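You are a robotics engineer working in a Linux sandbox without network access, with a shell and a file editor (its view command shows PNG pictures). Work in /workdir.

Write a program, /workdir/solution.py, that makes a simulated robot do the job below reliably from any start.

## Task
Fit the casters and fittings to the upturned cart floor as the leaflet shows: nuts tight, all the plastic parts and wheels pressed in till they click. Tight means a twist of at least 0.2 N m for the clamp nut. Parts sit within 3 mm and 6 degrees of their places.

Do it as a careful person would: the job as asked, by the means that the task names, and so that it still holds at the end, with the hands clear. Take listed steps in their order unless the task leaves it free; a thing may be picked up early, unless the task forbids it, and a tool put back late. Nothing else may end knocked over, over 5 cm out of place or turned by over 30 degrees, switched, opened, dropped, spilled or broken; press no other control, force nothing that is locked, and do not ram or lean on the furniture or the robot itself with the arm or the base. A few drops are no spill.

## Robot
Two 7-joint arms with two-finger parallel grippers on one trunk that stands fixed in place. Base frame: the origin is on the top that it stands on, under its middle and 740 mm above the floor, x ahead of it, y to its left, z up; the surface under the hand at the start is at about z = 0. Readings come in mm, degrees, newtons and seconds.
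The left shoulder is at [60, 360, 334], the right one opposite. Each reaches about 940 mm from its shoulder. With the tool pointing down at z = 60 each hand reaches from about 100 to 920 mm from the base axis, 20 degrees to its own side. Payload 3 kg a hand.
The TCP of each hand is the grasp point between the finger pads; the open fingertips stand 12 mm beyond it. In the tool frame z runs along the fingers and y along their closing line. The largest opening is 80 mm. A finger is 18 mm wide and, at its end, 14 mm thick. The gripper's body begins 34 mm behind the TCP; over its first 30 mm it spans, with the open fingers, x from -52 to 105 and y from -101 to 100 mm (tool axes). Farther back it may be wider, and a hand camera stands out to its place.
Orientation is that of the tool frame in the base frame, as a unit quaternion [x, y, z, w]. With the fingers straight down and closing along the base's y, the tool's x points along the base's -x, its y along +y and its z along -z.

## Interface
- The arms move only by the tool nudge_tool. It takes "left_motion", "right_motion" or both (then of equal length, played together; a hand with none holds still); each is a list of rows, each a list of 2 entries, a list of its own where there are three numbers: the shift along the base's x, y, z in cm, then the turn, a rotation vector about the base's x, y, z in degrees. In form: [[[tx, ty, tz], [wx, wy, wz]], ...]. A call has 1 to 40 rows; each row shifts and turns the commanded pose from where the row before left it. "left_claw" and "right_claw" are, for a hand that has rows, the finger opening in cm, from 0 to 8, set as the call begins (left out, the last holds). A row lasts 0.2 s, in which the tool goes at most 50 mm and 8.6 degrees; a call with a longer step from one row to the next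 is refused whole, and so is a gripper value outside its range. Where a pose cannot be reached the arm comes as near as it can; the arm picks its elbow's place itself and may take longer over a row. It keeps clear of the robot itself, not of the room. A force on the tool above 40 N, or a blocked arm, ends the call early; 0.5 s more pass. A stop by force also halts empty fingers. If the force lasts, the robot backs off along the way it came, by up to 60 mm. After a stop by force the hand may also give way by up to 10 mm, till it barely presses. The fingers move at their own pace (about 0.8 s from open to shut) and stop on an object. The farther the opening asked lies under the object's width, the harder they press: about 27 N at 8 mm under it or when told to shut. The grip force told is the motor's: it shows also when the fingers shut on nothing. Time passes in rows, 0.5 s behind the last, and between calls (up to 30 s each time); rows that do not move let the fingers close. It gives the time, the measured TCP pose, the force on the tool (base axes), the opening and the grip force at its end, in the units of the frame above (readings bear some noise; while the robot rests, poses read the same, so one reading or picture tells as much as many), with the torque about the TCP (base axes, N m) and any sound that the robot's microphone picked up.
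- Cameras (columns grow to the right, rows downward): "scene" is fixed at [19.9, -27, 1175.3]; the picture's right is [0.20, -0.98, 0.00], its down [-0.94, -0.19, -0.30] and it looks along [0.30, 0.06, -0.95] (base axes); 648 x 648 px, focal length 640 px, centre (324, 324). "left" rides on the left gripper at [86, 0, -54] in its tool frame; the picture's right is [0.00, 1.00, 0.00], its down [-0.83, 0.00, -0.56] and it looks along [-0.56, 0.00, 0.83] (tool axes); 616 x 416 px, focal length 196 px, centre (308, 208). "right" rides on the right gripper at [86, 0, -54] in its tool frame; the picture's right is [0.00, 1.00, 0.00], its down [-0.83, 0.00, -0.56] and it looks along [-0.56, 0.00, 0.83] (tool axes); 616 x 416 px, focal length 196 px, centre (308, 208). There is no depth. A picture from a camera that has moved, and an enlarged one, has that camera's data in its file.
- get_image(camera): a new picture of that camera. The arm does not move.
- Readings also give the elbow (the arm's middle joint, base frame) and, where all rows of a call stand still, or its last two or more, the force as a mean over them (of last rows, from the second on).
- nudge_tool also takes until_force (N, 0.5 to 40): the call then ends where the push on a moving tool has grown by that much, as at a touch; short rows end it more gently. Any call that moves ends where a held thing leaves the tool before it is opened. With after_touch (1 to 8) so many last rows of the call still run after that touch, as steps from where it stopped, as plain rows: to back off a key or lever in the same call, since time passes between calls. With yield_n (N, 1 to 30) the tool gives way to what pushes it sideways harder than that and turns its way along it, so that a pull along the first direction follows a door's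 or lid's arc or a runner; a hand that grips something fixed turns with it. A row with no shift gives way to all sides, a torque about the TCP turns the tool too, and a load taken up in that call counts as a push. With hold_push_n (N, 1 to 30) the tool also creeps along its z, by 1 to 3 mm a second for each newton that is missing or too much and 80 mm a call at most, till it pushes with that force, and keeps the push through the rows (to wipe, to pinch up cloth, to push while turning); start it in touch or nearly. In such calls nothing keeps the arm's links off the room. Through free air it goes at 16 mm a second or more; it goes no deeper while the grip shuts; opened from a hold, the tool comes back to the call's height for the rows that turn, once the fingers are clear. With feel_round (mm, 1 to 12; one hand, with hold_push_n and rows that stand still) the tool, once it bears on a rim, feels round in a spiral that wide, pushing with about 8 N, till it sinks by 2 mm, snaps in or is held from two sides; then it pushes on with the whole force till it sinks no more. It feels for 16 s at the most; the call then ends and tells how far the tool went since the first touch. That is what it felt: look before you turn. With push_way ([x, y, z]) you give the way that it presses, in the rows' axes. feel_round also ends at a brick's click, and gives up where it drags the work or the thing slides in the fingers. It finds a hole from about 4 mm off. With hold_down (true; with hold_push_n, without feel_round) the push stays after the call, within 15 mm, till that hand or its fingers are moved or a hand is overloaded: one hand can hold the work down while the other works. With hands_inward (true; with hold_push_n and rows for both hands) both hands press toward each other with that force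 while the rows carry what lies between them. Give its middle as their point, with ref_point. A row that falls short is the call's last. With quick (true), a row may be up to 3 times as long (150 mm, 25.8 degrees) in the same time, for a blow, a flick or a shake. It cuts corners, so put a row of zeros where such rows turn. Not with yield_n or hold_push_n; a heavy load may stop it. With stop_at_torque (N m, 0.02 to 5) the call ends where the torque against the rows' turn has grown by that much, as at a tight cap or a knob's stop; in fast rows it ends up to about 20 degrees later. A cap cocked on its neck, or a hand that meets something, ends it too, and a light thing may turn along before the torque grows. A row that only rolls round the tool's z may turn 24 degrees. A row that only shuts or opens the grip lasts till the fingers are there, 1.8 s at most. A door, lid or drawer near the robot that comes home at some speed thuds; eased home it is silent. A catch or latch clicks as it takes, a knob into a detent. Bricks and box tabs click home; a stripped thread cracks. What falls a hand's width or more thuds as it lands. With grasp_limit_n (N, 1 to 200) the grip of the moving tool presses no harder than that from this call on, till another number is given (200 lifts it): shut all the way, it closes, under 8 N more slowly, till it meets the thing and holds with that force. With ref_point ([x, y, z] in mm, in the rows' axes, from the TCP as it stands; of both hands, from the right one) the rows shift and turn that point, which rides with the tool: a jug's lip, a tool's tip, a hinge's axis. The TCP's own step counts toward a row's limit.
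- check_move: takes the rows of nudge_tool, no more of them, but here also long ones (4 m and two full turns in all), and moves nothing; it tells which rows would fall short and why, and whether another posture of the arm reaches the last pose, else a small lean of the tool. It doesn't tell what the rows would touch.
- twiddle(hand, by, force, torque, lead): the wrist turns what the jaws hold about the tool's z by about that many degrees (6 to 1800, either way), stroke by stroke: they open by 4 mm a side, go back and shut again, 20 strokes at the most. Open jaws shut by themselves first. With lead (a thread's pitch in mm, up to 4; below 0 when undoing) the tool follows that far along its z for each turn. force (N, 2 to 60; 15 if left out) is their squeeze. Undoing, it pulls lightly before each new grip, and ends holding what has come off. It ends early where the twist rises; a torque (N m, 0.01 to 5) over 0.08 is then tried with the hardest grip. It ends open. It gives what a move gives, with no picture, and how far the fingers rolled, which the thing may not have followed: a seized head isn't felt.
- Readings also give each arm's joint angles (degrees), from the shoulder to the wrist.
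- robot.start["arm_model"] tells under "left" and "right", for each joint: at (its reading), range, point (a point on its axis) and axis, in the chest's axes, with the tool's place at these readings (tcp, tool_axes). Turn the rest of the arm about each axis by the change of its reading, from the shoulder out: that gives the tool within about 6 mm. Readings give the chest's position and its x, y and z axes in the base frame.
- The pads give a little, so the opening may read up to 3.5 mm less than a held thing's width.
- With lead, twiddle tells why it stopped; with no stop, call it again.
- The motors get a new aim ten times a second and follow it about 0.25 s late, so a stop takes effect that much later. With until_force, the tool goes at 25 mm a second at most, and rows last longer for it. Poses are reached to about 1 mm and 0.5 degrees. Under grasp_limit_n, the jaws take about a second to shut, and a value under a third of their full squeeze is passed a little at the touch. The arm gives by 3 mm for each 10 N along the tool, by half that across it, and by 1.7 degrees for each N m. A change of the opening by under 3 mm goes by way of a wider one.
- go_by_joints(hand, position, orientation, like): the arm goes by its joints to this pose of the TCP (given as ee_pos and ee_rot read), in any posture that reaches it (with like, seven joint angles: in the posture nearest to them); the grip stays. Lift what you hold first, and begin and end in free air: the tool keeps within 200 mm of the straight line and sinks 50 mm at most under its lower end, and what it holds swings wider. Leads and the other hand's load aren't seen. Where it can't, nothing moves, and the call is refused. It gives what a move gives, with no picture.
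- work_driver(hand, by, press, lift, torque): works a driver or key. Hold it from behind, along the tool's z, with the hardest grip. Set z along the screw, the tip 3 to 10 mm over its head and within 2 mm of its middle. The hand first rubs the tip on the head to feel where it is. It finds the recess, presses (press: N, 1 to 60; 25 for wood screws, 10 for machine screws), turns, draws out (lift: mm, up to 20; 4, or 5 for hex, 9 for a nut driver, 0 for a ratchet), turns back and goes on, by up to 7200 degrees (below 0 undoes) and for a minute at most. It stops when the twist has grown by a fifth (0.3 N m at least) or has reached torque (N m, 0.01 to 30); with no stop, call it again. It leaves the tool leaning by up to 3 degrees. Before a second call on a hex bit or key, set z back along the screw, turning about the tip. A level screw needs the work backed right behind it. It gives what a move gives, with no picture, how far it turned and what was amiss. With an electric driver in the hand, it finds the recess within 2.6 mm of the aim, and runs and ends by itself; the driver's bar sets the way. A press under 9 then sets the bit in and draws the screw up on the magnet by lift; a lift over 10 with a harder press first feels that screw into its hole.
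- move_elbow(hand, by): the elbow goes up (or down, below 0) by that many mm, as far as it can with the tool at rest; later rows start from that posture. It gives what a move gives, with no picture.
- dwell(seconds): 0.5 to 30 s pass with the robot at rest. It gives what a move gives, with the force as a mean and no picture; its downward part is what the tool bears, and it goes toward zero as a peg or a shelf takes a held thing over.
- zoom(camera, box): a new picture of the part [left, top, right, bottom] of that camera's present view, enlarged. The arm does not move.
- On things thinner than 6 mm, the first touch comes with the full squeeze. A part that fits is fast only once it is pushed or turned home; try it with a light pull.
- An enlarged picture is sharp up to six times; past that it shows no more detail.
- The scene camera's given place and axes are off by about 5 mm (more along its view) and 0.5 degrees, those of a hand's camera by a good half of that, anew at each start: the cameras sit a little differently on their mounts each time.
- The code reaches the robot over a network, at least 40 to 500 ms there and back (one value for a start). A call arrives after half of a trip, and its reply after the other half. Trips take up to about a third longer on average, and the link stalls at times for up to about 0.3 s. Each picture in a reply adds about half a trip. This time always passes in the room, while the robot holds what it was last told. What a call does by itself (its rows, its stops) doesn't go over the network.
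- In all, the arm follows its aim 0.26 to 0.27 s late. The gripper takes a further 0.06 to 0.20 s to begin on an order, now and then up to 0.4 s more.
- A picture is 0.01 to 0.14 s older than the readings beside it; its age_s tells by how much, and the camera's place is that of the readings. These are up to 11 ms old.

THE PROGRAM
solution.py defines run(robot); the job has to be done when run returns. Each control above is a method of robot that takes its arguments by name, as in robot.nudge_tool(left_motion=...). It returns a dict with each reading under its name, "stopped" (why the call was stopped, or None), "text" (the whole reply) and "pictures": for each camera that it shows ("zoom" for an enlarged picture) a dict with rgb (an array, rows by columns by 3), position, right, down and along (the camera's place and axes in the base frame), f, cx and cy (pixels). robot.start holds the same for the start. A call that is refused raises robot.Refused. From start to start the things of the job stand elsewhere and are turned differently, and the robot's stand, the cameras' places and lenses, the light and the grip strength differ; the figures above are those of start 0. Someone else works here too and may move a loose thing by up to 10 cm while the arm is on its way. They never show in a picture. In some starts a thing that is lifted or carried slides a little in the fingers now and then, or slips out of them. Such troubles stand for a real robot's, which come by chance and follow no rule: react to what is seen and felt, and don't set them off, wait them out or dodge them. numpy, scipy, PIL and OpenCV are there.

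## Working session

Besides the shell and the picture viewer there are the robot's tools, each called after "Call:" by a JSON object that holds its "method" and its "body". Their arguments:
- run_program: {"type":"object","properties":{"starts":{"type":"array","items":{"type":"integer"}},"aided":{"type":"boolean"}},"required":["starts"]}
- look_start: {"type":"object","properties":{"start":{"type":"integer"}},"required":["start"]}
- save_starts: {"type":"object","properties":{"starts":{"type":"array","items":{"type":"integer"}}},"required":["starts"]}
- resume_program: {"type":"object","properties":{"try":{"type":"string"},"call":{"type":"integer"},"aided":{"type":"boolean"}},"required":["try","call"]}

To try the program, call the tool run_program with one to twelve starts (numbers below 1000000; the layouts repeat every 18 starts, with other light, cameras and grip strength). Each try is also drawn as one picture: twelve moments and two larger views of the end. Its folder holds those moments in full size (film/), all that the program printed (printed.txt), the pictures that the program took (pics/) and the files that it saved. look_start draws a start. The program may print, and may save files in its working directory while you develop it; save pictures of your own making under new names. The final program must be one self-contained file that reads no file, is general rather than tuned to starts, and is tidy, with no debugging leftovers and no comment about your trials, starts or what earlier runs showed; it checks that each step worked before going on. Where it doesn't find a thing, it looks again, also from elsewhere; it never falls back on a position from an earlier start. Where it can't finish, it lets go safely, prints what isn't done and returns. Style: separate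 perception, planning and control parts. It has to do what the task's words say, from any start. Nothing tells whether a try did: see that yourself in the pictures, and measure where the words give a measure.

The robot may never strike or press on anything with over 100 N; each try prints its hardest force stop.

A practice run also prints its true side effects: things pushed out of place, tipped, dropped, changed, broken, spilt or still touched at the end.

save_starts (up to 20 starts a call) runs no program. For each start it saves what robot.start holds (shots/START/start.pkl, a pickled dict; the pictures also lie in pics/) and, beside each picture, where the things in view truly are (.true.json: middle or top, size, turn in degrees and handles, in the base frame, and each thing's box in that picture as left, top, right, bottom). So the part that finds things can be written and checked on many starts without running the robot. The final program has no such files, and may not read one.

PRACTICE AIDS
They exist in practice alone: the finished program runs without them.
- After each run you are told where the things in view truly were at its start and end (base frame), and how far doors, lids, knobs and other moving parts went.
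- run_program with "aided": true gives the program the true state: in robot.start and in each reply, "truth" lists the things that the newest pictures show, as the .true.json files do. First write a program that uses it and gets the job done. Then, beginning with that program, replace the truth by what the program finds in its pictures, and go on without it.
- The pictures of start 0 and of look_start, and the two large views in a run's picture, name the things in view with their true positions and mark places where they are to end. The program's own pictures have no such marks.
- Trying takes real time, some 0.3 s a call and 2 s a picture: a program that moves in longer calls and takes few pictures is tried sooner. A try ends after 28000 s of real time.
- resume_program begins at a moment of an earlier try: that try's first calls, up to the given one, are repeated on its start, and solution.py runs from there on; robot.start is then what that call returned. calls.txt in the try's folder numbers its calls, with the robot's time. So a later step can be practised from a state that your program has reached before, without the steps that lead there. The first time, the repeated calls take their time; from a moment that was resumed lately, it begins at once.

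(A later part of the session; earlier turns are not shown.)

```bash
cd /workdir && cat src/00_geometry.py src/10_models.py
```

```text
"""Fits the casters and fittings to the upturned cart floor, in the order of the leaflet.

Sections: geometry and models, perception, planning, control, the job.
Lengths are in mm, angles in degrees; a pose is a 4 x 4 matrix, in the base frame unless said otherwise.
"""
import contextlib
import itertools
import re
from dataclasses import dataclass, field
from functools import cached_property, lru_cache

import cv2
import numpy as np
from scipy import ndimage
from scipy.spatial import ConvexHull
from scipy.spatial.transform import Rotation

# ======================================================================================================
# Geometry
# ======================================================================================================

HANDS = ("left", "right")
UP = np.array([0.0, 0.0, 1.0])
inv = np.linalg.inv
norm = np.linalg.norm


class Trouble(Exception):
    """A step didn't go as planned."""


def shift(x=0.0, y=0.0, z=0.0):
    pose = np.eye(4)
    pose[:3, 3] = x, y, z
    return pose


def turn(x=0.0, y=0.0, z=0.0):
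    """The rotation by the rotation vector (x, y, z)."""
    pose = np.eye(4)
    pose[:3, :3] = cv2.Rodrigues(np.radians([float(x), float(y), float(z)]))[0]
    return pose


def frame(axes, origin):
    """The pose with the given x, y and z axes."""
    pose = shift(*origin)
    pose[:3, :3] = np.transpose(axes)
    return pose


def rotation_of(pose):
    """The rotation vector of a pose."""
    return Rotation.from_matrix(pose[..., :3, :3]).as_rotvec(degrees=True)


def apply(pose, points):
    """The points carried by a pose, or by each of an array of poses."""
    return np.asarray(points, float) @ pose[..., :3, :3].swapaxes(-1, -2) + (
        pose[:3, 3] if pose.ndim == 2 else pose[..., None, :3, 3])


def moved(pose, step, about=None):
    """The pose shifted by step[:3] and turned by step[3:], along and about the outer axes."""
    about = pose[:3, 3] if about is None else about
    return shift(*(about + step[:3])) @ turn(*step[3:6]) @ shift(*-about) @ pose


def step_between(start, end):
    return np.r_[end[:3, 3] - start[:3, 3], rotation_of(end @ inv(start))]


def unit(vectors):
    return vectors / np.maximum(norm(vectors, axis=-1, keepdims=True), 1e-12)


def heading(vector):
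    return np.degrees(np.arctan2(vector[1], vector[0]))


def angle_between(a, b):
    return np.degrees(np.arccos(np.clip(unit(a) @ unit(b), -1, 1)))


def tool_pose(point, yaw=0.0, pitch=0.0):
    """Fingers down. At yaw 0 the camera is on the robot's side; a pitch above 0 raises the camera."""
    return shift(*point) @ turn(z=yaw) @ turn(y=180 + pitch)


def hull(points):
    """The triangles of a convex solid, wound outward."""
    solid = ConvexHull(np.asarray(points, float))
    triangles = solid.points[solid.simplices]
    normals = np.cross(triangles[:, 1] - triangles[:, 0], triangles[:, 2] - triangles[:, 0])
    inward = np.sum(normals * solid.equations[:, :3], axis=1) < 0
    triangles[inward] = triangles[inward][:, ::-1]
    return triangles


def box(xs, ys, zs, bevel=0.0):
    middle = np.mean([xs, ys, zs], axis=1)
    return hull([corner - bevel * np.sign(corner - middle) * (1 - keep)
                 for corner in np.array(list(itertools.product(xs, ys, zs)), float) for keep in np.eye(3)])


def skin(loops):
    """The triangles between successive closed loops of points."""
    a, d = np.asarray(loops[:-1], float), np.asarray(loops[1:], float)
    b, c = np.roll(a, -1, axis=1), np.roll(d, -1, axis=1)
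    triangles = np.concatenate([np.stack([a, b, c], axis=2), np.stack([a, c, d], axis=2)]).reshape(-1, 3, 3)
    return triangles[norm(np.cross(triangles[:, 1] - triangles[:, 0], triangles[:, 2] - triangles[:, 0]), axis=1) > 1e-9]


def circle(radius, z, x=0.0, y=0.0, sides=24):
    angles = np.arange(sides) * 2 * np.pi / sides
    return np.c_[x + radius * np.cos(angles), y + radius * np.sin(angles), np.full(sides, z)]


def disc(radius, step, heights=(0.0,)):
    """The points of a grid that lie within a radius of the z axis."""
    grid = np.arange(-radius, radius + 0.1, step)
    return np.array([(x, y, z) for x in grid for y in grid for z in heights if np.hypot(x, y) <= radius + 0.1])


def rectangle(xs, ys, z):
    return np.array([[xs[0], ys[0], z], [xs[1], ys[0], z], [xs[1], ys[1], z], [xs[0], ys[1], z]], float)


def lathe(profile, x=0.0, y=0.0, sides=24):
    """The solid of revolution of (radius, z) pairs that run outward, upward and back in."""
    return skin([circle(radius, z, x, y, sides) for radius, z in profile])


def extrusion(outline, xs):
    """The prism along x over a counter-clockwise outline of (y, z) pairs."""
    loops = [np.array([(x, y, z) for y, z in outline], float) for x in xs]
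    left, ears = list(range(len(outline))), []
    while len(left) > 2:
        for ear in zip(np.roll(left, 1), left, np.roll(left, -1)):
            corners = loops[0][list(ear)]
            sides = np.cross(np.roll(corners, -1, axis=0) - corners, loops[0][left][:, None] - corners)[..., 0]
            if np.all(sides > -1e-9, axis=1).sum() == 3 and sides[left.index(ear[2]), 0] > 1e-9:
                ears.append(ear)
                left.remove(ear[1])
                break
    return np.concatenate([skin(loops), loops[0][np.array(ears)[:, ::-1]], loops[1][np.array(ears)]])


class Shape:
    """A triangle mesh with points sampled along its edges and along the lines (marks) drawn on it."""

    def __init__(self, *solids, marks=(), spacing=1.5, creases=True):
        self.triangles = np.concatenate(solids)
        self.corners = np.unique(self.triangles.reshape(-1, 3).round(4), axis=0)
        self.middle = (self.corners.min(axis=0) + self.corners.max(axis=0)) / 2
        self.radius = norm(self.corners - self.middle, axis=1).max()
        self.skin = surface(self.triangles, max(3.0, self.radius / 8))
        edges = [(*edge, creases and edge[2] @ edge[3] < 0.62) for solid in solids for edge in self._edges(solid)]
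        for loop in marks:
            normal = unit(np.cross(loop[1] - loop[0], loop[2] - loop[1]))
            edges += [(a, b, normal, normal, True) for a, b in zip(loop, np.roll(loop, -1, axis=0))]
        rows = []
        for a, b, first, second, sharp in edges:
            count = max(1, round(norm(b - a) / spacing))
            rows += [np.r_[a + (b - a) * (i + 0.5) / count, unit(b - a), first, second, sharp] for i in range(count)]
        self.points, self.tangents, self.first, self.second, sharp = np.split(np.array(rows), [3, 6, 9, 12], axis=1)
        self.sharp = sharp[:, 0] > 0

    @staticmethod
    def _edges(solid):
        normals = {}
        for triangle in solid:
            normal = unit(np.cross(triangle[1] - triangle[0], triangle[2] - triangle[0]))
            for ends in itertools.combinations(sorted(map(tuple, triangle.round(4) + 0.0)), 2):
                normals.setdefault(ends, []).append(normal)
        return [(np.array(a), np.array(b), *pair)
                for (a, b), pair in normals.items() if len(pair) == 2 and pair[0] @ pair[1] < 0.9995]


def surface(triangles, spacing):
    """Points all over the triangles."""
    points = []
    for a, b, c in triangles:
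        count = int(np.ceil(max(norm(b - a), norm(c - a), norm(c - b)) / spacing * 1.5))
        i, j = np.triu_indices(count + 1)
        points.append(a + np.outer(i / count, b - a) + np.outer(1 - j / count, c - a))
    points = np.concatenate([triangles.reshape(-1, 3)] + points)
    return points[np.unique(np.round(points / spacing), axis=0, return_index=True)[1]]


def buried(points, triangles):
    """Which of the points lie inside the solid: above them, more faces look up than down."""
    corners = triangles[None] - points[:, None, None]
    ahead = np.roll(corners, -1, axis=2)
    areas = corners[..., 0] * ahead[..., 1] - corners[..., 1] * ahead[..., 0]
    facing = np.all(areas > 0, axis=2) * 1 - np.all(areas < 0, axis=2)
    return np.sum(facing * (facing * np.sum(areas * np.roll(corners[..., 2], 1, axis=2), axis=2) > 0), axis=1) > 0

# ======================================================================================================
# Models of the hand, the work and the parts. A part's frame has z up as the part is fitted.
# ======================================================================================================

ROUND = tuple(range(0, 360, 15))
FINGER_TIP, PAD_HALF_WIDTH, PAD_ROOT = 12.4, 8.7, -5.1
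FINGER = np.concatenate([
    hull([(side * x, y, z) for side in (-1, 1) for y in (0, 14.2)
          for x, z in ((PAD_HALF_WIDTH, PAD_ROOT), (PAD_HALF_WIDTH, 10.2), (6.5, FINGER_TIP))]),
    hull([(side * x, y, z) for side in (-1, 1)
          for x, y, z in ((9, 8, -5), (9, 15, -5), (10.5, 14, -25), (10.5, 26, -25), (10.5, 14, -34), (10.5, 26, -34))])])
FINGER_STRIPE = np.array([(PAD_HALF_WIDTH + 0.1, y, z) for y, z in ((9.2, -5.8), (14.3, -5.8), (14.3, 9.6), (9.2, 9.6))])
STRIPE_MARKS = [Shape(loop[None, :3], marks=[loop], spacing=0.4) for loop in (FINGER_STRIPE, FINGER_STRIPE[::-1] * [1, -1, 1])]
WRIST = (0, 0, -207)
PALM = box((-22, 22), (-101, 101), (-100, -34))
HAND_BODY = np.concatenate([
    PALM, box((-52, 0), (-18, 18), (-100, -45.6)), lathe([(48, -260), (48, -100)], sides=12),
    hull([(x, y, z) for y in (-14, 14) for x, z in ((95.5, -47.5), (109, -68), (91, -100), (22, -100), (22, -70), (76, -60))])])

FLOOR_TOP, FLOOR_UNDERSIDE, RIM_TOP, STUD_TOP = 17.0, 14.0, 27.0, 37.0
FLOOR_XS, FLOOR_YS, HOLE_RADIUS, DOOR_LINE = (-137.1, 110.3), (-140.0, 140.0), 45.7, -118.1
STUDS = [(x, y) for x in (75.0, -75.0) for y in (55.0, -55.0)]
SLOTS = [(DOOR_LINE, y) for y in (36.0, -36.0)]
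PIVOT_HOLES = [(DOOR_LINE, y) for y in (120.0, -120.0)]
RAIL_SHEET, FORK_SHEET, FORK_HOLE, FORK_PRONGS, AXLE_HEIGHT = 2.0, 2.5, -31.0, 24.0, 31.5


def floor_plate():
    corners = rectangle(FLOOR_XS, FLOOR_YS, FLOOR_TOP)
    border = np.concatenate([np.linspace(a, b, 12, endpoint=False) for a, b in zip(corners, np.roll(corners, -1, axis=0))])
    hole = np.roll(circle(HOLE_RADIUS, FLOOR_TOP, sides=48), -30, axis=0)
    return skin([border, hole, hole - 0.8 * UP, hole * [1.2, 1.2, 1] - 0.8 * UP])


LABEL = (-124.5, -111.7), (60.6, 105.5)
STUD_SOLIDS = [lathe([(3.15, FLOOR_TOP), (3.15, STUD_TOP - 1.6), (1.6, STUD_TOP), (0, STUD_TOP)], x, y, 16) for x, y in STUDS]
FLOOR_MARKS = ([rectangle((x - 3.3, x + 3.3), (y - 11.4, y + 11.4), FLOOR_TOP - 0.3) for x, y in SLOTS]
               + [circle(4.8, FLOOR_TOP - 0.3, x, y) for x, y in PIVOT_HOLES]
               + [rectangle(*LABEL, FLOOR_TOP + 0.1)])
FLOOR_FACE = Shape(floor_plate(), *STUD_SOLIDS, marks=FLOOR_MARKS, creases=False)
FLOOR_RIM = skin([rectangle(np.add(FLOOR_XS, (inset, -inset)), np.add(FLOOR_YS, (inset, -inset)), z)
                  for inset, z in ((0, FLOOR_TOP - 2), (0, RIM_TOP), (2, RIM_TOP), (2, FLOOR_TOP))])


@dataclass
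class Hold:
    """A way to pinch a part: across axis, with the pads somewhere on the patch (points of the middle plane)."""
    patch: np.ndarray
    axis: np.ndarray
    width: float
    cost: float = 0.0

    @property
    def rough(self):
        """Whether it only does for moving the part about, not for fitting it."""
        return self.cost >= 20


def holds_across(yaws, width, along, heights, across=0.0, cost=0.0):
    """Holds that close along the part's y turned by each yaw; the patch spans along and heights."""
    patch = np.array([(x, across, z) for x in np.arange(along[0], along[1] + 0.1, 1.5)
                      for z in np.arange(heights[0], heights[1] + 0.1)])
    return [Hold(apply(turn(z=yaw), patch), turn(z=yaw)[:3, 1], width, cost) for yaw in yaws]


def hold_by_ends(length, radius):
    """A hold along the z of a part, good for moving it while it lies on its side."""
    return [Hold(np.concatenate([circle(radius * share, length / 2, sides=12) for share in (0.3, 0.6, 1)]), UP, length, 20)]


@dataclass(eq=False)
class Kind:
    name: str
    shape: Shape
    colours: tuple
    count: int = 1
    yaws: tuple = (0, 180)                           # the turns about z that leave it alike
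    tilts: tuple = ((0, 0, 0),)                      # the ways in which it can lie; it is fitted in the first
    holds: list = field(default_factory=list)
    balance: tuple = (0.0, 0.0, 0.0)                 # the centre of mass
    reversible: bool = False                         # alike when turned over
    trim: tuple = ()                                 # colours that small pieces of it may have
    details: list = field(default_factory=list)      # shapes of the holes that the main shape leaves out
    raised: float = 0.0                              # the height of its lowest point at rest

    def __post_init__(self):
        self.likes = np.array([turn(z=yaw) @ turn(x=flip) for yaw in self.yaws for flip in (0, 180)[:1 + self.reversible]])
        self.rests = [self.grounded(turn(*tilt), self.raised) for tilt in self.tilts]

    def grounded(self, pose, height=0.0):
        """The pose shifted so that the part's middle is over the origin and its lowest point at a height."""
        x, y, _ = apply(pose, self.shape.middle)
        return shift(-x, -y, height - apply(pose, self.shape.corners)[:, 2].min()) @ pose

    def period(self, rest):
        """The least turn about the vertical after which it looks the same."""
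        return next(yaw for yaw in (15, 180, 360)
                    if np.abs(rest @ self.likes - turn(z=yaw) @ rest)[:, :3, :3].max(axis=(1, 2)).min() < 0.01)

    def nearest(self, pose, reference):
        """Of the poses that put the part alike, the one that is turned least from a reference."""
        alike = pose @ self.likes
        pose = alike[np.sum(alike[:, :3, :3] * reference[:3, :3], axis=(1, 2)).argmax()]
        return pose @ turn(z=rotation_of(inv(pose) @ reference)[2]) if self.yaws == ROUND else pose

    def gap(self, pose, other):
        """How far apart two poses put the part, at the most."""
        return norm(apply(self.nearest(pose, other) - other, self.shape.corners), axis=1).max()

    def tilts_from_rest(self, pose):
        """The angle between a pose and each way of lying."""
        return np.degrees(np.arccos([min(1, ((pose @ self.likes)[:, 2, :3] @ rest[2, :3]).max()) for rest in self.rests]))

    def lie(self, pose):
        """The index of the way of lying that is nearest to a pose."""
        return int(self.tilts_from_rest(pose).argmin())

    def tumbles(self, step):
        """Poses on the ground in all the tilts that it may come to have, about a step apart at its corners."""
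        corners, poses = self.shape.corners - self.shape.middle, []
        left = Rotation.random(3000, 0).as_matrix()
        left = np.r_[np.array(self.rests)[:, :3, :3], left[np.ptp(left[:, 2] @ corners.T, axis=1) < 110]]
        while len(left):
            poses.append(self.grounded(frame(left[0].T, (0, 0, 0))))
            for up in (poses[-1] @ self.likes)[:, 2, :3]:
                left = left[np.abs((left[:, 2] - up) @ corners.T).max(axis=1) > step]
        return poses


@dataclass(eq=False)
class Thing:
    kind: Kind
    pose: np.ndarray
    fitted: bool = False

    @property
    def middle(self):
        return apply(self.pose, self.kind.shape.middle)

    @property
    def triangles(self):
        return apply(self.pose, self.kind.shape.triangles)

    @property
    def bottom(self):
        return apply(self.pose, self.kind.shape.corners)[:, 2].min()

    @property
    def askew(self):
        """Whether it lies in a way in which it can't rest on level ground."""
        return self.kind.tilts_from_rest(self.pose).min() > 7

    def overlaps(self, other):
        """Whether a good share of the smaller of two things lies inside the larger."""
        small, large = sorted((self, other), key=lambda thing: thing.kind.shape.radius)
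        if norm(small.middle - large.middle) > small.kind.shape.radius + large.kind.shape.radius:
            return False
        points = small.kind.shape.skin
        return buried(apply(small.pose, points[::1 + len(points) // 150]) + 1.5 * UP, large.triangles).mean() > 0.22


def over_plate(floor, points, margin=0.0):
    """Which of the points lie straight over or under the plate of the floor, by a margin."""
    x, y, _ = apply(inv(floor), points).T
    return ((np.hypot(x, y) > HOLE_RADIUS + margin) & (x > FLOOR_XS[0] + margin) & (x < FLOOR_XS[1] - margin)
            & (np.abs(y) < FLOOR_YS[1] - margin))


def pierces(thing, floor):
    """Whether a thing would go through the plate of the floor."""
    points = apply(thing.pose, thing.kind.shape.skin)
    to_holes = norm(apply(inv(floor), points)[:, None, :2] - (SLOTS + PIVOT_HOLES), axis=2).min(axis=1)
    heights = points[over_plate(floor, points, 6) & (to_holes > 14), 2]
    return np.any(heights < FLOOR_UNDERSIDE - 1) and np.any(heights > FLOOR_TOP + 0.5)


def fork_shape():
    half = [(18, FORK_SHEET), (13, 39.8), (6.4, 39.8), (4.3, 36.5), (4.3, 27.5)]
    outline = [(FORK_PRONGS + y, z) for y, z in half + [(-y, z) for y, z in half[::-1]]]
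    return Shape(box((-17, 17), (-45, 45), (0, FORK_SHEET)), extrusion(outline, (-15, -12)), extrusion(outline, (12, 15)),
                 marks=[circle(3.75, FORK_SHEET + 0.02, 0, FORK_HOLE)], spacing=1.0)


def wheel_shape():
    half = [(0, 16.8), (4, 16.8), (4, 10.7), (17.1, 10.7), (17.1, 10.4), (22.4, 10.4), (24.9, 8)]
    return Shape(lathe([(radius, -z) for radius, z in half] + half[::-1], sides=32), spacing=1.0)


RING = Kind("ring", Shape(lathe([(41, 0), (44.8, 0), (44.8, 8), (50.8, 8), (50.8, 11), (44.8, 11), (44.8, 28), (41, 28),
                                 (41, 0)], sides=48)),
            ("pale",), 1, ROUND, ((0, 0, 0), (180, 0, 0)), holds_across(ROUND, 4, (-6, 6), (13, 28), 43), (0, 0, 13))
CATCH = Kind("door catch", Shape(box((-18.9, 18.9), (-7.8, 7.8), (10, 24.7), 0.55), box((-10.9, 10.9), (-2.75, 2.75), (3, 10)),
                                 box((-9.3, 9.3), (-1.7, 1.7), (0, 3)), box((-14, 14), (-8.2, 8.2), (13.3, 21)), spacing=0.7),
             ("brown",), 2, (0, 180), ((0, 0, 0), (0, 48, 0), (90, 0, 0), (0, 90, 0), (180, 0, 0)),
             holds_across([0], 16, (-12, 12), (11, 24)) + holds_across([90], 38, (-6, 6), (11, 24)) + hold_by_ends(25, 4),
             (0, 0, 16), trim=("pale",))
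BUSH = Kind("pivot bush", Shape(lathe([(0, 0), (3.7, 0), (4.6, 2), (4.6, 10), (8.2, 10), (9, 10.8), (9, 22.8), (8, 23.8), (0, 23.8)]),
                                marks=[circle(3, 23.85)], spacing=0.7),
            ("pale",), 2, ROUND, ((0, 0, 0), (64, 0, 0), (90, 0, 0), (180, 0, 0)),
            holds_across(ROUND[:12], 18, (0, 0), (11, 23)) + hold_by_ends(24, 3.5), (0, 0, 15))
RAIL = Kind("axle rail", Shape(extrusion([(-20, 0), (20, 0), (20, 13.8), (18, 13.8), (18, RAIL_SHEET), (-18, RAIL_SHEET),
                                          (-18, 13.8), (-20, 13.8)], (-134, 134)), spacing=2.5),
            ("pale",), 2, (0, 180), ((0, 0, 0),),
            [hold for x in (0, -25, 25, -40, 40) for hold in holds_across([0], 40, (x - 9, x + 9), (1, 13))
             + holds_across([0, 180], 2, (x - 9, x + 9), (3, 13), 19, cost=10)], (0, 0, 4),
            details=[Shape(lathe([(7, RAIL_SHEET), (3.6, RAIL_SHEET), (3.6, 0), (7, 0)], x, sides=60)) for x in (-55, 55)])
FORK = Kind("caster fork", fork_shape(), ("pale",), 4, (0,), ((0, 0, 0), (0, 87, 0), (0, -87, 0), (-147, 0, 0), (180, 0, 0)),
            holds_across([90], 30, (11, 32), (12, 34))
            + [hold for x in (-15, 12) for hold in holds_across([0], 33, (x, x + 3), (16, 34), FORK_PRONGS, cost=25)], (0, 11, 10))
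NUT = Kind("clamp nut", Shape(lathe([(3.4, 0), (8, 0), (8, 10), (12.9, 10), (12.9, 21.4), (12.6, 21.7), (3.4, 21.7), (3.4, 0)]),
                              spacing=0.7),
           ("yellow",), 4, ROUND, ((0, 0, 0), (64, 0, 0), (90, 0, 0), (180, 0, 0)),
           holds_across(ROUND[:12], 26, (0, 0), (10, 22)) + hold_by_ends(22, 6), (0, 0, 13))
WHEEL = Kind("wheel", wheel_shape(), ("black", "red"), 4, ROUND, ((90, 0, 0), (19, 0, 0), (0, 0, 0)),
             [Hold(np.concatenate([circle(radius, 0, sides=60) for radius in range(10, 23, 2)]), UP, 21)]
             + holds_across(ROUND[:12], 50, (0, 0), (-8, 8), cost=15), reversible=True)
PARTS = (RAIL, RING, FORK, WHEEL, NUT, CATCH, BUSH)

FLOOR = Kind("cart floor", Shape(FLOOR_FACE.triangles, FLOOR_RIM, marks=FLOOR_MARKS, spacing=3, creases=False), ("black",),
             yaws=(0,), raised=FLOOR_TOP - 2)
BATTENS = Kind("battens", Shape(*[box((-163, 137), (y - 15, y + 15), (0, FLOOR_UNDERSIDE)) for y in (-85, 85)], spacing=4),
               ("wood", "pale"))
STUDS_AND_LABEL = Kind("studs and label", Shape(*STUD_SOLIDS, box(*LABEL, (FLOOR_TOP - 1, FLOOR_TOP))), ("pale",))
FLOOR_PIECES = (FLOOR, BATTENS, STUDS_AND_LABEL)
LEAFLET = Kind("leaflet", Shape(skin([rectangle((z * 0.525, 188 - z * 0.19), (-210, 210), z) for z in np.linspace(0, 262, 27)]),
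                                hull(np.r_[rectangle((1, 187), (-209, 209), 0), rectangle((0, 188), (-210, 210), 0.1)]),
                                spacing=5), ("pale", "black", "yellow", "brown", "red", "wood"), yaws=(0,))
CARTON = Kind("carton", Shape(box((-80, 80), (-110, 110), (0, 110)), spacing=4), ("wood", "brown", "yellow"))
BLOCK = Kind("block", Shape(box((-66.2, 66.2), (-50.1, 50.1), (0, 16)), spacing=2), ("wood",))
STRIPS = Kind("strips", Shape(*[box((x - 4.2, x + 4.2), (-131.6, 131.6), (0, 8)) for x in (-23, 23)], spacing=2),
              ("wood", "pale"))
ARM_FOOT = Kind("arm foot", Shape(lathe([(0, 0), (72, 0), (72, 140), (60, 150), (60, 300), (0, 300)]),
                                  hull([(x, side * y, z) for side in (-1, 1) for z in (0, 20) for x, y in ((25, 75), (-20, 97), (-150, 60))]),
                                  spacing=10), ("pale", "black"))
POST_FOOT = Kind("post", Shape(lathe([(0, 0), (47, 0), (47, 15), (12, 15), (12, 300), (0, 300)]), spacing=10), ("pale", "black"))


FORK_SEATS = [shift(x, y, FLOOR_TOP + RAIL_SHEET) @ turn(z=0 if y > 0 else 180) @ shift(y=-FORK_HOLE) for x, y in STUDS]
SEATS = {                                            # in the floor's frame, in the order of the leaflet
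    RING: [shift(z=FLOOR_TOP - 8)],
    CATCH: [shift(x, y, FLOOR_TOP - 10) @ turn(z=90) for x, y in SLOTS],
    BUSH: [shift(x, y, FLOOR_TOP - 10) for x, y in PIVOT_HOLES],
    RAIL: [shift(x, 0, FLOOR_TOP) @ turn(z=90) for x, _ in STUDS[::2]],
    FORK: FORK_SEATS,
    NUT: [shift(x, y, FLOOR_TOP + RAIL_SHEET + FORK_SHEET) for x, y in STUDS],
    WHEEL: [seat @ shift(0, FORK_PRONGS, AXLE_HEIGHT) @ turn(y=90) for seat in FORK_SEATS]}
```

```bash
cd /workdir && cat src/20_vision.py | head -270
```

```text
# ======================================================================================================
# Perception
# ======================================================================================================

CAMERA_IN_TOOL = np.array([[0.0, -0.8269, -0.5624, 85.8], [1.0, 0.0, 0.0, 0.0],
                           [0.0, -0.5624, 0.8269, -53.5], [0.0, 0.0, 0.0, 1.0]])

PLAN_STEP = 2.0
PLAN = np.stack(np.meshgrid(np.arange(-20, 800, PLAN_STEP), np.arange(-780, 780, PLAN_STEP), indexing="ij"), axis=-1)


class Mount:
    """How a hand camera sits: its small offset from the place that its pictures give."""

    def __init__(self):
        self.error = np.zeros(6)
        self.correction = np.eye(4)
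        self.table_colour = np.array([-0.17, 0.0, 4.7])

    def set(self, error):
        self.error = np.array(error)
        self.correction = shift(*error[:3]) @ turn(*error[3:])


def ramp(values, zero, one):
    return np.clip((values - zero) / (one - zero), 0, 1)


def colour_classes(rgb, mount):
    """How well (0 to 1) each pixel suits each class of colour. The blue of the table serves as the reference."""
    red, green, blue = cv2.split(np.log(cv2.GaussianBlur(rgb, (0, 0), 0.7).astype(np.float32) + 4))
    channels = [red - blue, green - (red + blue) / 2, (red + green + blue) / 3]
    blueish = (channels[0] < -0.04) & (np.abs(channels[1]) < 0.07) & (channels[2] > 4)
    if blueish.mean() > 0.04:
        mount.table_colour = np.array([np.median(channel[blueish][::7]) for channel in channels])
    warm, lime, light = (channel - np.float32(usual) for channel, usual in zip(channels, mount.table_colour))
    tinted, vivid, grey = ramp(warm, 0.07, 0.17), ramp(warm, 0.6, 0.85), ramp(np.abs(lime), 0.11, 0.07)
    hue, lit = lime / np.maximum(warm, 0.3), ramp(light + 0.7 * vivid, -1.1, -0.8)
    return {
        "table": (1 - tinted) * grey * ramp(light, 0.6, 0.45),
        "pale": np.maximum(tinted, ramp(light, 0.45, 0.6)) * grey * ramp(warm, 0.68, 0.55) * ramp(light, -0.55, -0.3),
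        "black": tinted * ramp(light, -0.2, -0.5) * (1 - vivid * lit),
        "red": ramp(warm, 0.4, 0.6) * ramp(hue, -0.13, -0.19) * ramp(light, -1.3, -1.0),
        "brown": ramp(warm, 0.4, 0.62) * ramp(hue, -0.19, -0.13) * ramp(hue, 0.07, 0.03) * lit,
        "wood": ramp(warm, 0.3, 0.45) * ramp(hue, 0.0, 0.05) * ramp(hue, 0.22, 0.17) * ramp(light, -1.0, -0.7),
        "yellow": vivid * ramp(hue, 0.15, 0.21)}


class View:
    """A picture of a hand camera. Pixel coordinates count from the middle of the first pixel."""

    def __init__(self, picture, mount, opening):
        self.rgb = np.ascontiguousarray(picture["rgb"])
        self.mount, self.opening = mount, opening
        self.given = frame([picture[key] for key in ("right", "down", "along")], picture["position"])
        self.tool = self.given @ inv(CAMERA_IN_TOOL)
        self.f = picture["f"]
        self.centre = np.array([picture["cx"], picture["cy"]]) - 0.5
        self.size = np.array(self.rgb.shape[1::-1])
        self._outlines = {}

    @property
    def pose(self):
        return self.given @ self.mount.correction

    @cached_property
    def colours(self):
        return {name: (255 * share).astype(np.uint8) for name, share in colour_classes(self.rgb, self.mount).items()}

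    def coloured(self, names):
        """How well (0 to 1) each pixel suits one of the classes of colour."""
        return np.max([self.colours[name] for name in names], axis=0) / np.float32(255)

    def local(self, points):
        pose = self.pose
        return (points - pose[:3, 3]) @ pose[:3, :3]

    def project(self, points):
        local = self.local(points)
        return self.centre + self.f * local[..., :2] / np.maximum(local[..., 2:], 1.0)

    def scale(self, point):
        """Pixels per mm at a point."""
        return self.f / max(self.local(point)[2], 1.0)

    def at_height(self, pixels, z):
        """Where the rays through the pixels reach the height z."""
        pose = self.pose
        rays = np.concatenate([(pixels - self.centre) / self.f, np.ones_like(pixels[..., :1])], axis=-1) @ pose[:3, :3].T
        return pose[:3, 3] + rays * (z - pose[2, 3]) / np.minimum(rays[..., 2:], -1e-3)

    def holds(self, pixels, border=0):
        return np.all((pixels >= border) & (pixels <= self.size - 1 - border), axis=-1)

    def hidden(self, points, triangles):
        """Which of the points lie behind one of the triangles."""
        eye = self.pose[:3, 3]
        a, b, c = np.moveaxis(triangles - eye, 1, 0)
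        sides = np.stack([np.cross(b, c), np.cross(c, a), np.cross(a, b)])
        volume = np.sum(a * sides[0], axis=1)
        sides = (sides[:, volume < -1e-6] / volume[volume < -1e-6, None]).astype(np.float32)
        u, v, w = sides @ (points - eye).T.astype(np.float32)
        return np.any((u >= 0) & (v >= 0) & (w >= 0) & (u + v + w > 1.004), axis=0)

    def shows(self, point, things):
        """Whether a point is in plain view among the things."""
        return self.sample(~self.hand_mask, self.project(point + 20 * circle(1, 0, sides=6))).all() and not self.hidden(
            point[None], np.concatenate([thing.triangles for thing in things]))[0]

    def silhouette(self, triangles, grow=0):
        mask = np.zeros(self.rgb.shape[:2], np.uint8)
        local = self.local(triangles)
        facing = np.sum(np.cross(local[:, 0], local[:, 1]) * local[:, 2], axis=1) < 0
        triangles = triangles[facing & (local[..., 2].min(axis=1) > 5)]
        for corners in np.clip(self.project(triangles) * 8, -1e5, 1e5).round().astype(np.int32):
            cv2.fillConvexPoly(mask, corners, 1, shift=3)
        return (cv2.dilate(mask, np.ones((2 * grow + 1,) * 2, np.uint8)) if grow else mask) > 0

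    def outline(self, thing):
        """The flat indices of the pixels that a thing covers."""
        key = thing.kind, thing.pose.tobytes()
        if key not in self._outlines:
            self._outlines[key] = np.flatnonzero(self.silhouette(thing.triangles, grow=2)).astype(np.int32)
        return self._outlines[key]

    def plan_homography(self, z):
        """From (column, row) of the plan at the height z to pixels."""
        pose = self.pose
        lens = np.array([[self.f, 0, self.centre[0]], [0, self.f, self.centre[1]], [0, 0, 1]])
        return lens @ pose[:3, :3].T @ np.c_[[0, PLAN_STEP, 0], [PLAN_STEP, 0, 0], np.r_[PLAN[0, 0], z] - pose[:3, 3]]

    def slopes(self, blur):
        """The gradient of the three colours, scaled so that a step reads alike at every blur."""
        return self._slopes(max(0.7, round(blur * 2) / 2))

    @lru_cache(12)
    def _slopes(self, blur):
        smooth = cv2.GaussianBlur(np.sqrt(self.rgb.astype(np.float32) + 8), (0, 0), blur)
        return [cv2.Sobel(smooth, -1, dx, 1 - dx, scale=np.hypot(blur, 0.8) / 8) for dx in (1, 0)]

    def edge_strength(self, pixels, normals, blur):
        """0 to 1: how clearly an edge runs through each pixel, square to its normal."""
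        pixels = pixels.astype(np.float32)
        gx, gy = (cv2.remap(slope, pixels, None, cv2.INTER_LINEAR) for slope in self.slopes(blur))
        across = norm(gx * normals[..., :1] + gy * normals[..., 1:], axis=-1)
        along = norm(gy * normals[..., :1] - gx * normals[..., 1:], axis=-1)
        strength = np.maximum(across - along, 0)
        return strength / (strength + 0.3)

    @lru_cache(8)
    def edge_maps(self, tolerance):
        """For eight directions of the normal: the clearest edge within the tolerance (pixels) of each pixel."""
        gx, gy = self.slopes(min(tolerance / 3, 2.0))
        xx, xy, yy = ((a * b).sum(axis=2) for a, b in ((gx, gx), (gx, gy), (gy, gy)))
        maps = []
        for angle in np.arange(8) * np.pi / 8:
            c, s = np.float32(np.cos(angle)), np.float32(np.sin(angle))
            across = np.abs(c * c * xx + 2 * c * s * xy + s * s * yy)
            strength = np.maximum(np.sqrt(across) - 1.5 * np.sqrt(np.abs(xx + yy - across)), 0)
            maps.append(cv2.dilate(strength / (strength + 0.3), np.ones((2 * tolerance + 1,) * 2, np.uint8)))
        return (255 * np.array(maps)).astype(np.uint8)

    def sample(self, image, pixels, layer=0):
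        """The image's values at the pixels; 0 outside the picture."""
        (width, height), (column, row) = self.size, ((pixels[..., axis] + 0.5).astype(np.int32) for axis in (0, 1))
        inside = (column > 0) & (column < width) & (row > 0) & (row < height)
        return image.take((layer * height + row) * width + column, mode="clip") * inside

    @cached_property
    def hand(self):
        return np.concatenate([apply(self.tool, PALM)] + [
            apply(self.tool @ turn(z=angle) @ shift(y=self.opening / 2), FINGER) for angle in (0, 180)])

    @cached_property
    def hand_mask(self):
        mask = self.silhouette(self.hand, grow=round(2 * self.f / 100))
        mask[max(0, int(self.centre[1] + 0.76 * self.f)):] = True
        return mask


def visible_edges(view, shape, pose, screens=None, most=400):
    """The edge points of a shape that a view shows, with their tangents, in the shape's own frame."""
    rays = shape.points - apply(inv(pose), view.pose[:3, 3])
    first, second = np.sum(rays * shape.first, axis=1) < 0, np.sum(rays * shape.second, axis=1) < 0
    index = np.flatnonzero((first != second) | (shape.sharp & first))
    index = index[view.holds(view.project(apply(pose, shape.points[index])), 3)]
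    if len(index) > most:
        index = index[np.linspace(0, len(index) - 1, most).astype(int)]
    triangles = apply(pose, shape.triangles)
    triangles = np.concatenate([triangles, view.hand] + ([] if screens is None else [screens]))
    index = index[~view.hidden(apply(pose, shape.points[index]), triangles)]
    return shape.points[index], shape.tangents[index]


def edge_pixels(view, pose, points, tangents):
    pixels = view.project(apply(pose, points))
    direction = unit(view.project(apply(pose, points + 0.2 * tangents)) - pixels)
    return pixels, direction[:, ::-1] * [-1, 1]


def edge_support(view, shapes, pose, screens=None):
    """0 to 1: how clearly the view shows an edge at each of the visible edge points of the shapes."""
    points, tangents = map(np.concatenate, zip(*(visible_edges(view, shape, pose, screens, 250) for shape in shapes)))
    if len(points) < 8:
        return np.zeros(1)
    scale = view.scale(apply(pose, shapes[0].middle))
    pixels, normals = edge_pixels(view, pose, points, tangents)
    offsets = np.linspace(-1, 1, 3)[:, None] * max(0.6, 0.3 * scale)
    return view.edge_strength(pixels[:, None] + offsets * normals[:, None], normals[:, None], scale / 4).max(axis=1)


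def match_edges(view, pixels, normals, reach):
    """For each model edge point, the way (pixels) along its normal to the picture's edge, and a weight."""
    offsets = np.linspace(-reach, reach, 21)
    strength = view.edge_strength(pixels[:, None] + offsets[:, None] * normals[:, None], normals[:, None], reach / 5)
    left, middle, right = strength[:, :-2], strength[:, 1:-1], strength[:, 2:]
    peaks = np.where((middle > left) & (middle >= right), middle, 0) * np.exp(-1.2 * (offsets[1:-1] / reach) ** 2)
    best = np.arange(len(pixels)), peaks.argmax(axis=1)
    fraction = (left[best] - right[best]) / np.minimum(2 * (left[best] + right[best] - 2 * middle[best]), -1e-6)
    return offsets[1:-1][best[1]] + np.clip(fraction, -0.5, 0.5) * reach / 10, np.where(peaks[best] > 0, middle[best], 0)


def align(sights, spread, reaches, screens=None, most=400):
    """The parameters x for which the model edges lie on the pictures' edges.

    sights(x) lists (view, shape, pose), spread gives the usual size of each parameter, and reaches the
    distances (mm) over which edges are sought, one for each round.
    """
    x, spread = np.zeros(len(spread)), np.asarray(spread, float) + 1e-6
    for reach in reaches:
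        matches = {}
        for number, (view, shape, pose) in enumerate(sights(x)):
            points, tangents = visible_edges(view, shape, pose, screens, most)
            if len(points) >= 8:
                pixels, normals = edge_pixels(view, pose, points, tangents)
                width = max(2.0, reach * view.scale(apply(pose, points.mean(axis=0))))
                way, weight = match_edges(view, pixels, normals, width)
                matches[number] = points, normals / width, pixels + way[:, None] * normals, weight
        if not matches:
            break

        def misses(values):
            seen = sights(values)
            return np.concatenate([np.sum((seen[number][0].project(apply(seen[number][2], points)) - found) * normals, axis=1)
                                   for number, (points, normals, found, _) in matches.items()])

        miss = misses(x)
        jacobian = np.stack([(misses(x + step) - miss) / 0.01 for step in np.eye(len(x)) * 0.01], axis=1)
        trust, step = np.concatenate([match[3] for match in matches.values()]) ** 2, np.zeros(len(x))
        for tolerance in (0.8, 0.5, 0.3, 0.2, 0.2):
            weighted = jacobian.T * trust / (1 + ((miss + jacobian @ step) / tolerance) ** 2) ** 2
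            prior = 1 / (spread ** 2 + (x + step) ** 2 / 4)
            step = -np.linalg.solve(weighted @ jacobian + np.diag(prior), weighted @ miss + prior * x)
        x = x + step
    sights(x)
    return x


def plan_of(views, image_of, z):
    """The images of the views laid on the plan at the height z; the view from most nearly above counts most."""
    total, weights = 0, 1e-6
    for view in views:
        warp, eye = view.plan_homography(z), view.pose
        seen, image = (cv2.warpPerspective(image.astype(np.float32), warp, PLAN.shape[1::-1], flags=cv2.WARP_INVERSE_MAP | 1)
                       for image in (~view.hand_mask, image_of(view)))
        ahead = (PLAN - eye[:2, 3]) @ eye[:2, 2] > eye[2, 3] * eye[2, 2]
        weight = seen * ahead * (np.sum((PLAN - eye[:2, 3]) ** 2, axis=2) / eye[2, 3] ** 2 + 1) ** -3
        total, weights = total + weight * image, weights + weight
    return (total / weights).astype(np.float32)
```

```bash
cd /workdir && cat src/20_vision.py | tail -n +271
```

```text
def table_region(views):
    """The cells of the plan that belong to this table; the things on the tables beside it are other people's."""
    blue = ndimage.binary_opening(plan_of(views, lambda view: view.coloured(["table"]), 0) > 0.6, np.ones((7, 7)))
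    labels, _ = ndimage.label(blue)
    sizes = np.bincount(labels.ravel())
    rows, columns = np.nonzero(blue & (sizes > 0.1 * sizes[1:].max(initial=0))[labels])
    region = np.zeros(PLAN.shape[:2], np.uint8)
    if len(rows):
        cv2.fillConvexPoly(region, cv2.convexHull(np.c_[columns, rows].astype(np.int32)), 1)
    return ndimage.binary_erosion(region, iterations=7)


class Search:
    """Looks for things of one kind in some views, leaving aside what the known things explain."""

    def __init__(self, views, kind, known):
        self.views, self.kind, self.known = views, kind, known
        self._evidence = {}

    def evidence(self, view):
        """From -1 (another colour) over 0 (hidden or explained) to 1 (the kind's colour), for each pixel."""
        if view not in self._evidence:
            match = view.coloured(self.kind.colours)
            evidence = match + view.coloured(self.kind.colours + self.kind.trim) - 1
            for thing in self.known:
                area = view.outline(thing)
                theirs = np.max([view.colours[colour].flat[area] for colour in thing.kind.colours + thing.kind.trim], axis=0) / 255
                evidence.flat[area] = match.flat[area] = match.flat[area] * ramp(theirs, 0.4, 0.1)
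            self._evidence[view] = np.where(view.hand_mask, 0, evidence).astype(np.float32)
        return self._evidence[view]

    def screens(self, point):
        """The triangles of the known things that may hide something at a point."""
        near = [thing.triangles for thing in self.known
                if norm(thing.middle - point) < thing.kind.shape.radius + self.kind.shape.radius + 25]
        return np.concatenate(near) if near else None

    def has_room(self, pose):
        thing = Thing(self.kind, pose)
        return not any(pierces(thing, other.pose) if other.kind is FLOOR else thing.overlaps(other)
                       for other in self.known if other.kind is not ARM_FOOT)

    def best_views(self, point, most=3):
        def worth(view):
            pixels = view.project(point + min(self.kind.shape.radius, 60) * 0.7 * circle(1, 0, sides=6))
            return view.sample(~view.hand_mask, pixels).mean() ** 2 * view.scale(point) * unit(view.pose[:3, 3] - point)[2]
        ranked = sorted(self.views, key=worth, reverse=True)[:most]
        return [view for view in ranked if worth(view) > 0.25 * worth(ranked[0])]

    def quality(self, views, pose, screens):
        """0 to 1: how well the edges and the colour in the views suit the thing at a pose."""
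        shape, sums = self.kind.shape, np.zeros(5)
        for view in views:
            edges, scale = edge_support(view, [shape], pose, screens), view.scale(apply(pose, shape.middle))
            if len(edges) < 8:
                continue
            outline = view.silhouette(apply(pose, shape.triangles))
            border = cv2.dilate(outline.view(np.uint8), np.ones((3, 3)), iterations=int(3 + 2 * scale)) > cv2.dilate(
                outline.view(np.uint8), np.ones((3, 3)), iterations=2)
            inside, outside = self.evidence(view)[outline], self.evidence(view)[border]
            if len(inside) and len(outside):
                sums += len(edges) * scale * np.array([1, edges.mean(), np.maximum(inside, 0).mean(),
                                                       max(np.abs(inside).mean(), 0.5), np.maximum(outside, 0).mean()])
        _, edges, coloured, telling, spilt = sums / max(sums[0], 1e-9)
        return edges * (coloured / max(telling, 1e-9)) * (1 - 0.7 * spilt)

    def scan(self, views, pose, offsets, step, screens):
        """(score, pose) for the offset, on a grid of that step, at which a pose suits the views best."""
        shape, edge_sum, colour_sum, count = self.kind.shape, 0, 0, 0
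        skin_points = shape.skin[np.linspace(0, len(shape.skin) - 1, 50).astype(int)]
        for view in views:
            points, tangents = visible_edges(view, shape, pose, screens, 110)
            if len(points) < 8:
                continue
            normals = edge_pixels(view, pose, points, tangents)[1]
            spots = apply(pose, np.concatenate([points, skin_points]))
            pixels = view.project(spots + np.eye(4, 3)[:, None])
            pixels = np.tensordot(np.c_[offsets, 1 - offsets.sum(axis=1)].astype(np.float32), pixels.astype(np.float32), 1)
            direction = np.round(np.arctan2(normals[:, 1], normals[:, 0]) * 8 / np.pi).astype(int) % 8
            maps = view.edge_maps(max(1, round(0.6 * step * view.scale(np.r_[apply(pose, shape.middle)[:2], 15]))))
            edge_sum += view.sample(maps, pixels[:, :len(points)], direction).sum(axis=1) / 255
            colour_sum += view.sample(self.evidence(view), pixels[:, len(points):]).mean(axis=1) * len(points)
            count += len(points)
        scores = edge_sum / count * (1 + colour_sum / count) if count else np.zeros(1)
        return scores.max(), shift(*offsets[scores.argmax()]) @ pose

    def refine(self, views, pose, screens, reach=3.0, level=True):
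        """The pose nearby at which the edges fit; if level, at the same height and tilt."""
        shape = self.kind.shape
        middle = apply(pose, shape.middle)
        reaches = np.geomspace(reach, max(0.6, min(reach, 2 / views[0].scale(middle))), 4 if level else 6)
        axes = np.eye(6)[[0, 1, 5]] if level else np.eye(6)
        step = align(lambda x: [(view, shape, moved(pose, x @ axes, middle)) for view in views],
                     axes @ [reach, reach, reach, 8, 8, 5], reaches, screens, 250)
        return moved(pose, step @ axes, middle)

    def near(self, point, radius, rests=None):
        """(quality, pose) of the best fit with its middle about within a radius of a point, in one of the ways of lying."""
        kind, step = self.kind, max(2.0, radius / 7)
        rests = rests or [shift(z=z) @ rest for rest in kind.rests for z in supports(self.known, point)]
        point = np.r_[point[:2], apply(rests[-1], kind.shape.middle)[2]]
        views, screens, offsets = self.best_views(point), self.screens(point), disc(radius, step)
        yaw_step = np.clip(np.degrees(2 * step / kind.shape.radius), 3, 15)
        poses = [shift(*point[:2]) @ turn(z=yaw) @ rest for rest in rests
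                 for yaw in (np.arange(0, kind.period(rest), yaw_step) if kind.period(rest) > 15 else [0])]
        ranked = sorted((self.scan(views[:2], pose, offsets, step, screens) for pose in poses), key=lambda guess: -guess[0])
        fits, tried = [(0.0, None)], []
        for score, pose in ranked:
            lie = kind.lie(pose)
            alike = [other for way, other in tried if way == lie]
            if score <= 0.7 * ranked[0][0] or len(alike) >= 3 or any(
                    angle_between(pose[:2, :3].ravel(), other[:2, :3].ravel()) < 20 and abs(pose[2, 3] - other[2, 3]) < 1
                    for other in alike):
                continue
            tried.append((lie, pose))
            pose = self.refine(views, pose, screens, max(3.0, radius / 5))
            if self.has_room(pose):
                fits.append((self.quality(views, pose, screens) * (0.95 if lie else 1), pose))
        return max(fits, key=lambda fit: fit[0])

    def anyhow(self, point, guesses):
        """(quality, pose) of the best fit near a point, at any tilt and height. This takes views from several sides."""
        kind, shape, views = self.kind, self.kind.shape, self.views
        step = np.clip(shape.radius / 6, 4, 12)
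        screens, offsets = self.screens(point), disc(4.5 * step, step, np.arange(0, 45, step))
        poses = [shift(*point[:2]) @ turn(z=yaw) @ pose for pose in kind.tumbles(1.2 * step)
                 for yaw in np.arange(0, kind.period(pose), np.degrees(1.7 * step / shape.radius))]
        guesses, fits, chance = list(guesses), [(0.0, 0.0, None)], np.random.default_rng(0)
        for _, pose in sorted((self.scan(views, pose, offsets, step, None) for pose in poses), key=lambda guess: -guess[0]):
            if len(guesses) < 30 and all(kind.gap(pose, other) > 1.5 * step for other in guesses):
                guesses.append(pose)
        for reach, leaders in ((step, 4), (step / 1.5, 2), (step / 2, 0)):
            for pose in (self.refine(views, guess, screens, reach, level=False) for guess in guesses):
                if self.has_room(pose) and Thing(kind, pose).bottom > -3:
                    quality = self.quality(views, pose, screens)
                    length = sum(len(visible_edges(view, shape, pose, screens, 5000)[0]) for view in views)
                    fits.append((quality * length ** 0.5, quality, pose))
            fits.sort(key=lambda fit: -fit[0])
            spread = np.r_[[reach / 2] * 3, np.degrees(reach / np.ptp(shape.corners, axis=0)[[[1, 2], [0, 2], [0, 1]]].max(axis=1)) * 1.5]
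            guesses = [pose @ moved(np.eye(4), chance.normal(0, spread), shape.middle)
                       for _, _, pose in fits[:leaders] if pose is not None for _ in range(4)]
        self.dbg = fits
        return fits[0][1:]

    def spots(self, most, region=None):
        """Places on the table whose colour suggests the kind, the likeliest first."""
        shape = self.kind.shape
        plans = [plan_of(self.views, self.evidence, z) for z in ((shape.middle[2], shape.middle[2] + 16) if shape.radius < 45 else (5,))]
        best = np.full(PLAN.shape[:2], -1, np.float32)
        half = int(shape.radius / PLAN_STEP) + 7
        rest = self.kind.rests[0]
        for yaw in np.arange(0, self.kind.period(rest), 15 if shape.radius < 100 else 5):
            footprint = np.zeros((2 * half + 1,) * 2, np.uint8)
            for corners in apply(turn(z=yaw) @ rest, shape.triangles)[..., 1::-1] / PLAN_STEP + half:
                cv2.fillConvexPoly(footprint, corners.round().astype(np.int32), 1)
            border = cv2.dilate(footprint, np.ones((11, 11))) - cv2.dilate(footprint, np.ones((5, 5)))
            template = footprint / footprint.sum() - 0.5 * border / border.sum()
            for plan in plans:
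                best = np.maximum(best, cv2.filter2D(plan, -1, template.astype(np.float32), borderType=cv2.BORDER_CONSTANT))
        if region is not None:
            best[~region] = -1
        spots = []
        while len(spots) < most and best.max() > 0.1:
            spots.append(PLAN[np.unravel_index(best.argmax(), best.shape)])
            best[norm(PLAN - spots[-1], axis=2) < min(shape.radius, 30) + 3] = -1
        return spots


def calibrate(views, floor):
    """Sets the mounts of both cameras from their views of the floor and of the fingers; gives the floor's true pose."""
    mounts = list(dict.fromkeys(view.mount for view in views))
    errors = [mount.error for mount in mounts]

    def sights(x):
        for number, (mount, error) in enumerate(zip(mounts, errors)):
            mount.set(error + x[3 + 8 * number:9 + 8 * number])
        seen = [(view, FLOOR_FACE, moved(floor, np.r_[x[:2], 0, 0, 0, x[2]])) for view in views]
        for view, (number, side) in itertools.product(views, enumerate((1, -1))):
            play = x[9 + 8 * mounts.index(view.mount) + number]
            seen.append((view, STRIPE_MARKS[number], view.tool @ shift(y=side * view.opening / 2 + play)))
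        return seen

    x = align(sights, [3, 3, 0.5] + [3, 3, 3, 0.3, 0.3, 0.3, 0.3, 0.3] * len(mounts), (6, 5, 4, 3, 2, 1.5, 1, 1))
    return moved(floor, np.r_[x[:2], 0, 0, 0, x[2]])


def supports(known, point):
    """The heights at which something may stand near a point."""
    heights = [0.0]
    for thing in known:
        local = apply(inv(thing.pose), np.r_[point[:2], 0])[:2]
        corners = thing.kind.shape.corners
        if thing.kind in (BLOCK, FLOOR) and np.all((local > corners[:, :2].min(axis=0)) & (local < corners[:, :2].max(axis=0))):
            heights = [8.0, 16.0] if thing.kind is BLOCK else [0.0, FLOOR_TOP]
    return heights


def find_station(views, region):
    """The floor and the other large things on the table."""
    known = [Thing(ARM_FOOT, shift(60, y)) for y in (360, -360)] + [Thing(POST_FOOT, shift())]
    for kind, radius in ((FLOOR, 20), (LEAFLET, 42), (BLOCK, 20), (STRIPS, 20), (CARTON, 42)):
        search = Search(views, kind, known)
        fits = [search.near(spot, radius) for spot in search.spots(2, ndimage.binary_dilation(region, iterations=30))]
        quality, pose = max(fits, key=lambda fit: fit[0], default=(0, None))
        if quality > 0.35:
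            known += [Thing(each, pose) for each in (FLOOR_PIECES if kind is FLOOR else [kind])]
    return known


def find_parts(views, known, kind, count, region):
    """Up to count more things of a kind, each with the quality of its fit."""
    if not count:
        return []
    search = Search(views, kind, known)
    fits = [search.near(spot, 20 if kind.shape.radius > 45 else 12) for spot in search.spots(count + 5, region)]
    found = []
    for quality, pose in sorted(fits, key=lambda fit: -fit[0]):
        if quality > 0.05 and len(found) < count + 1:
            thing = Thing(kind, pose)
            if not any(thing.overlaps(other) or norm(thing.middle - other.middle) < 12 for _, other in found):
                found.append((quality, thing))
    return found


def find_in_hand(view, kind, expected):
    """(quality, pose in the tool's frame) of a held part. It can slide and swivel between the pads, but little else."""
    shapes = [kind.shape, *kind.details]

    def fit_from(start):
        def held(x):
            return view.tool @ moved(start, x, np.zeros(3))
        step = align(lambda x: [(view, shape, held(x)) for shape in shapes], [1.5, 0.5, 0.7, 0.3, 1.5, 0.5],
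                     (5, 4, 3, 2, 1.2, 0.8, 0.6, 0.6))
        return edge_support(view, shapes, held(step)).mean(), inv(view.tool) @ held(step)

    best = max((fit_from(shift(x) @ expected) for x in (0, -3, 3)), key=lambda fit: fit[0])
    if best[0] < 0.6:
        for x, z, swivel in itertools.product((0, -6, 6), (0, 5, -5), (0, -5, 5, -12, 12, -20, 20)):
            best = max(best, fit_from(shift(x, 0, z + 6) @ turn(y=swivel) @ shift(z=-6) @ expected), key=lambda fit: fit[0])
    return best
```

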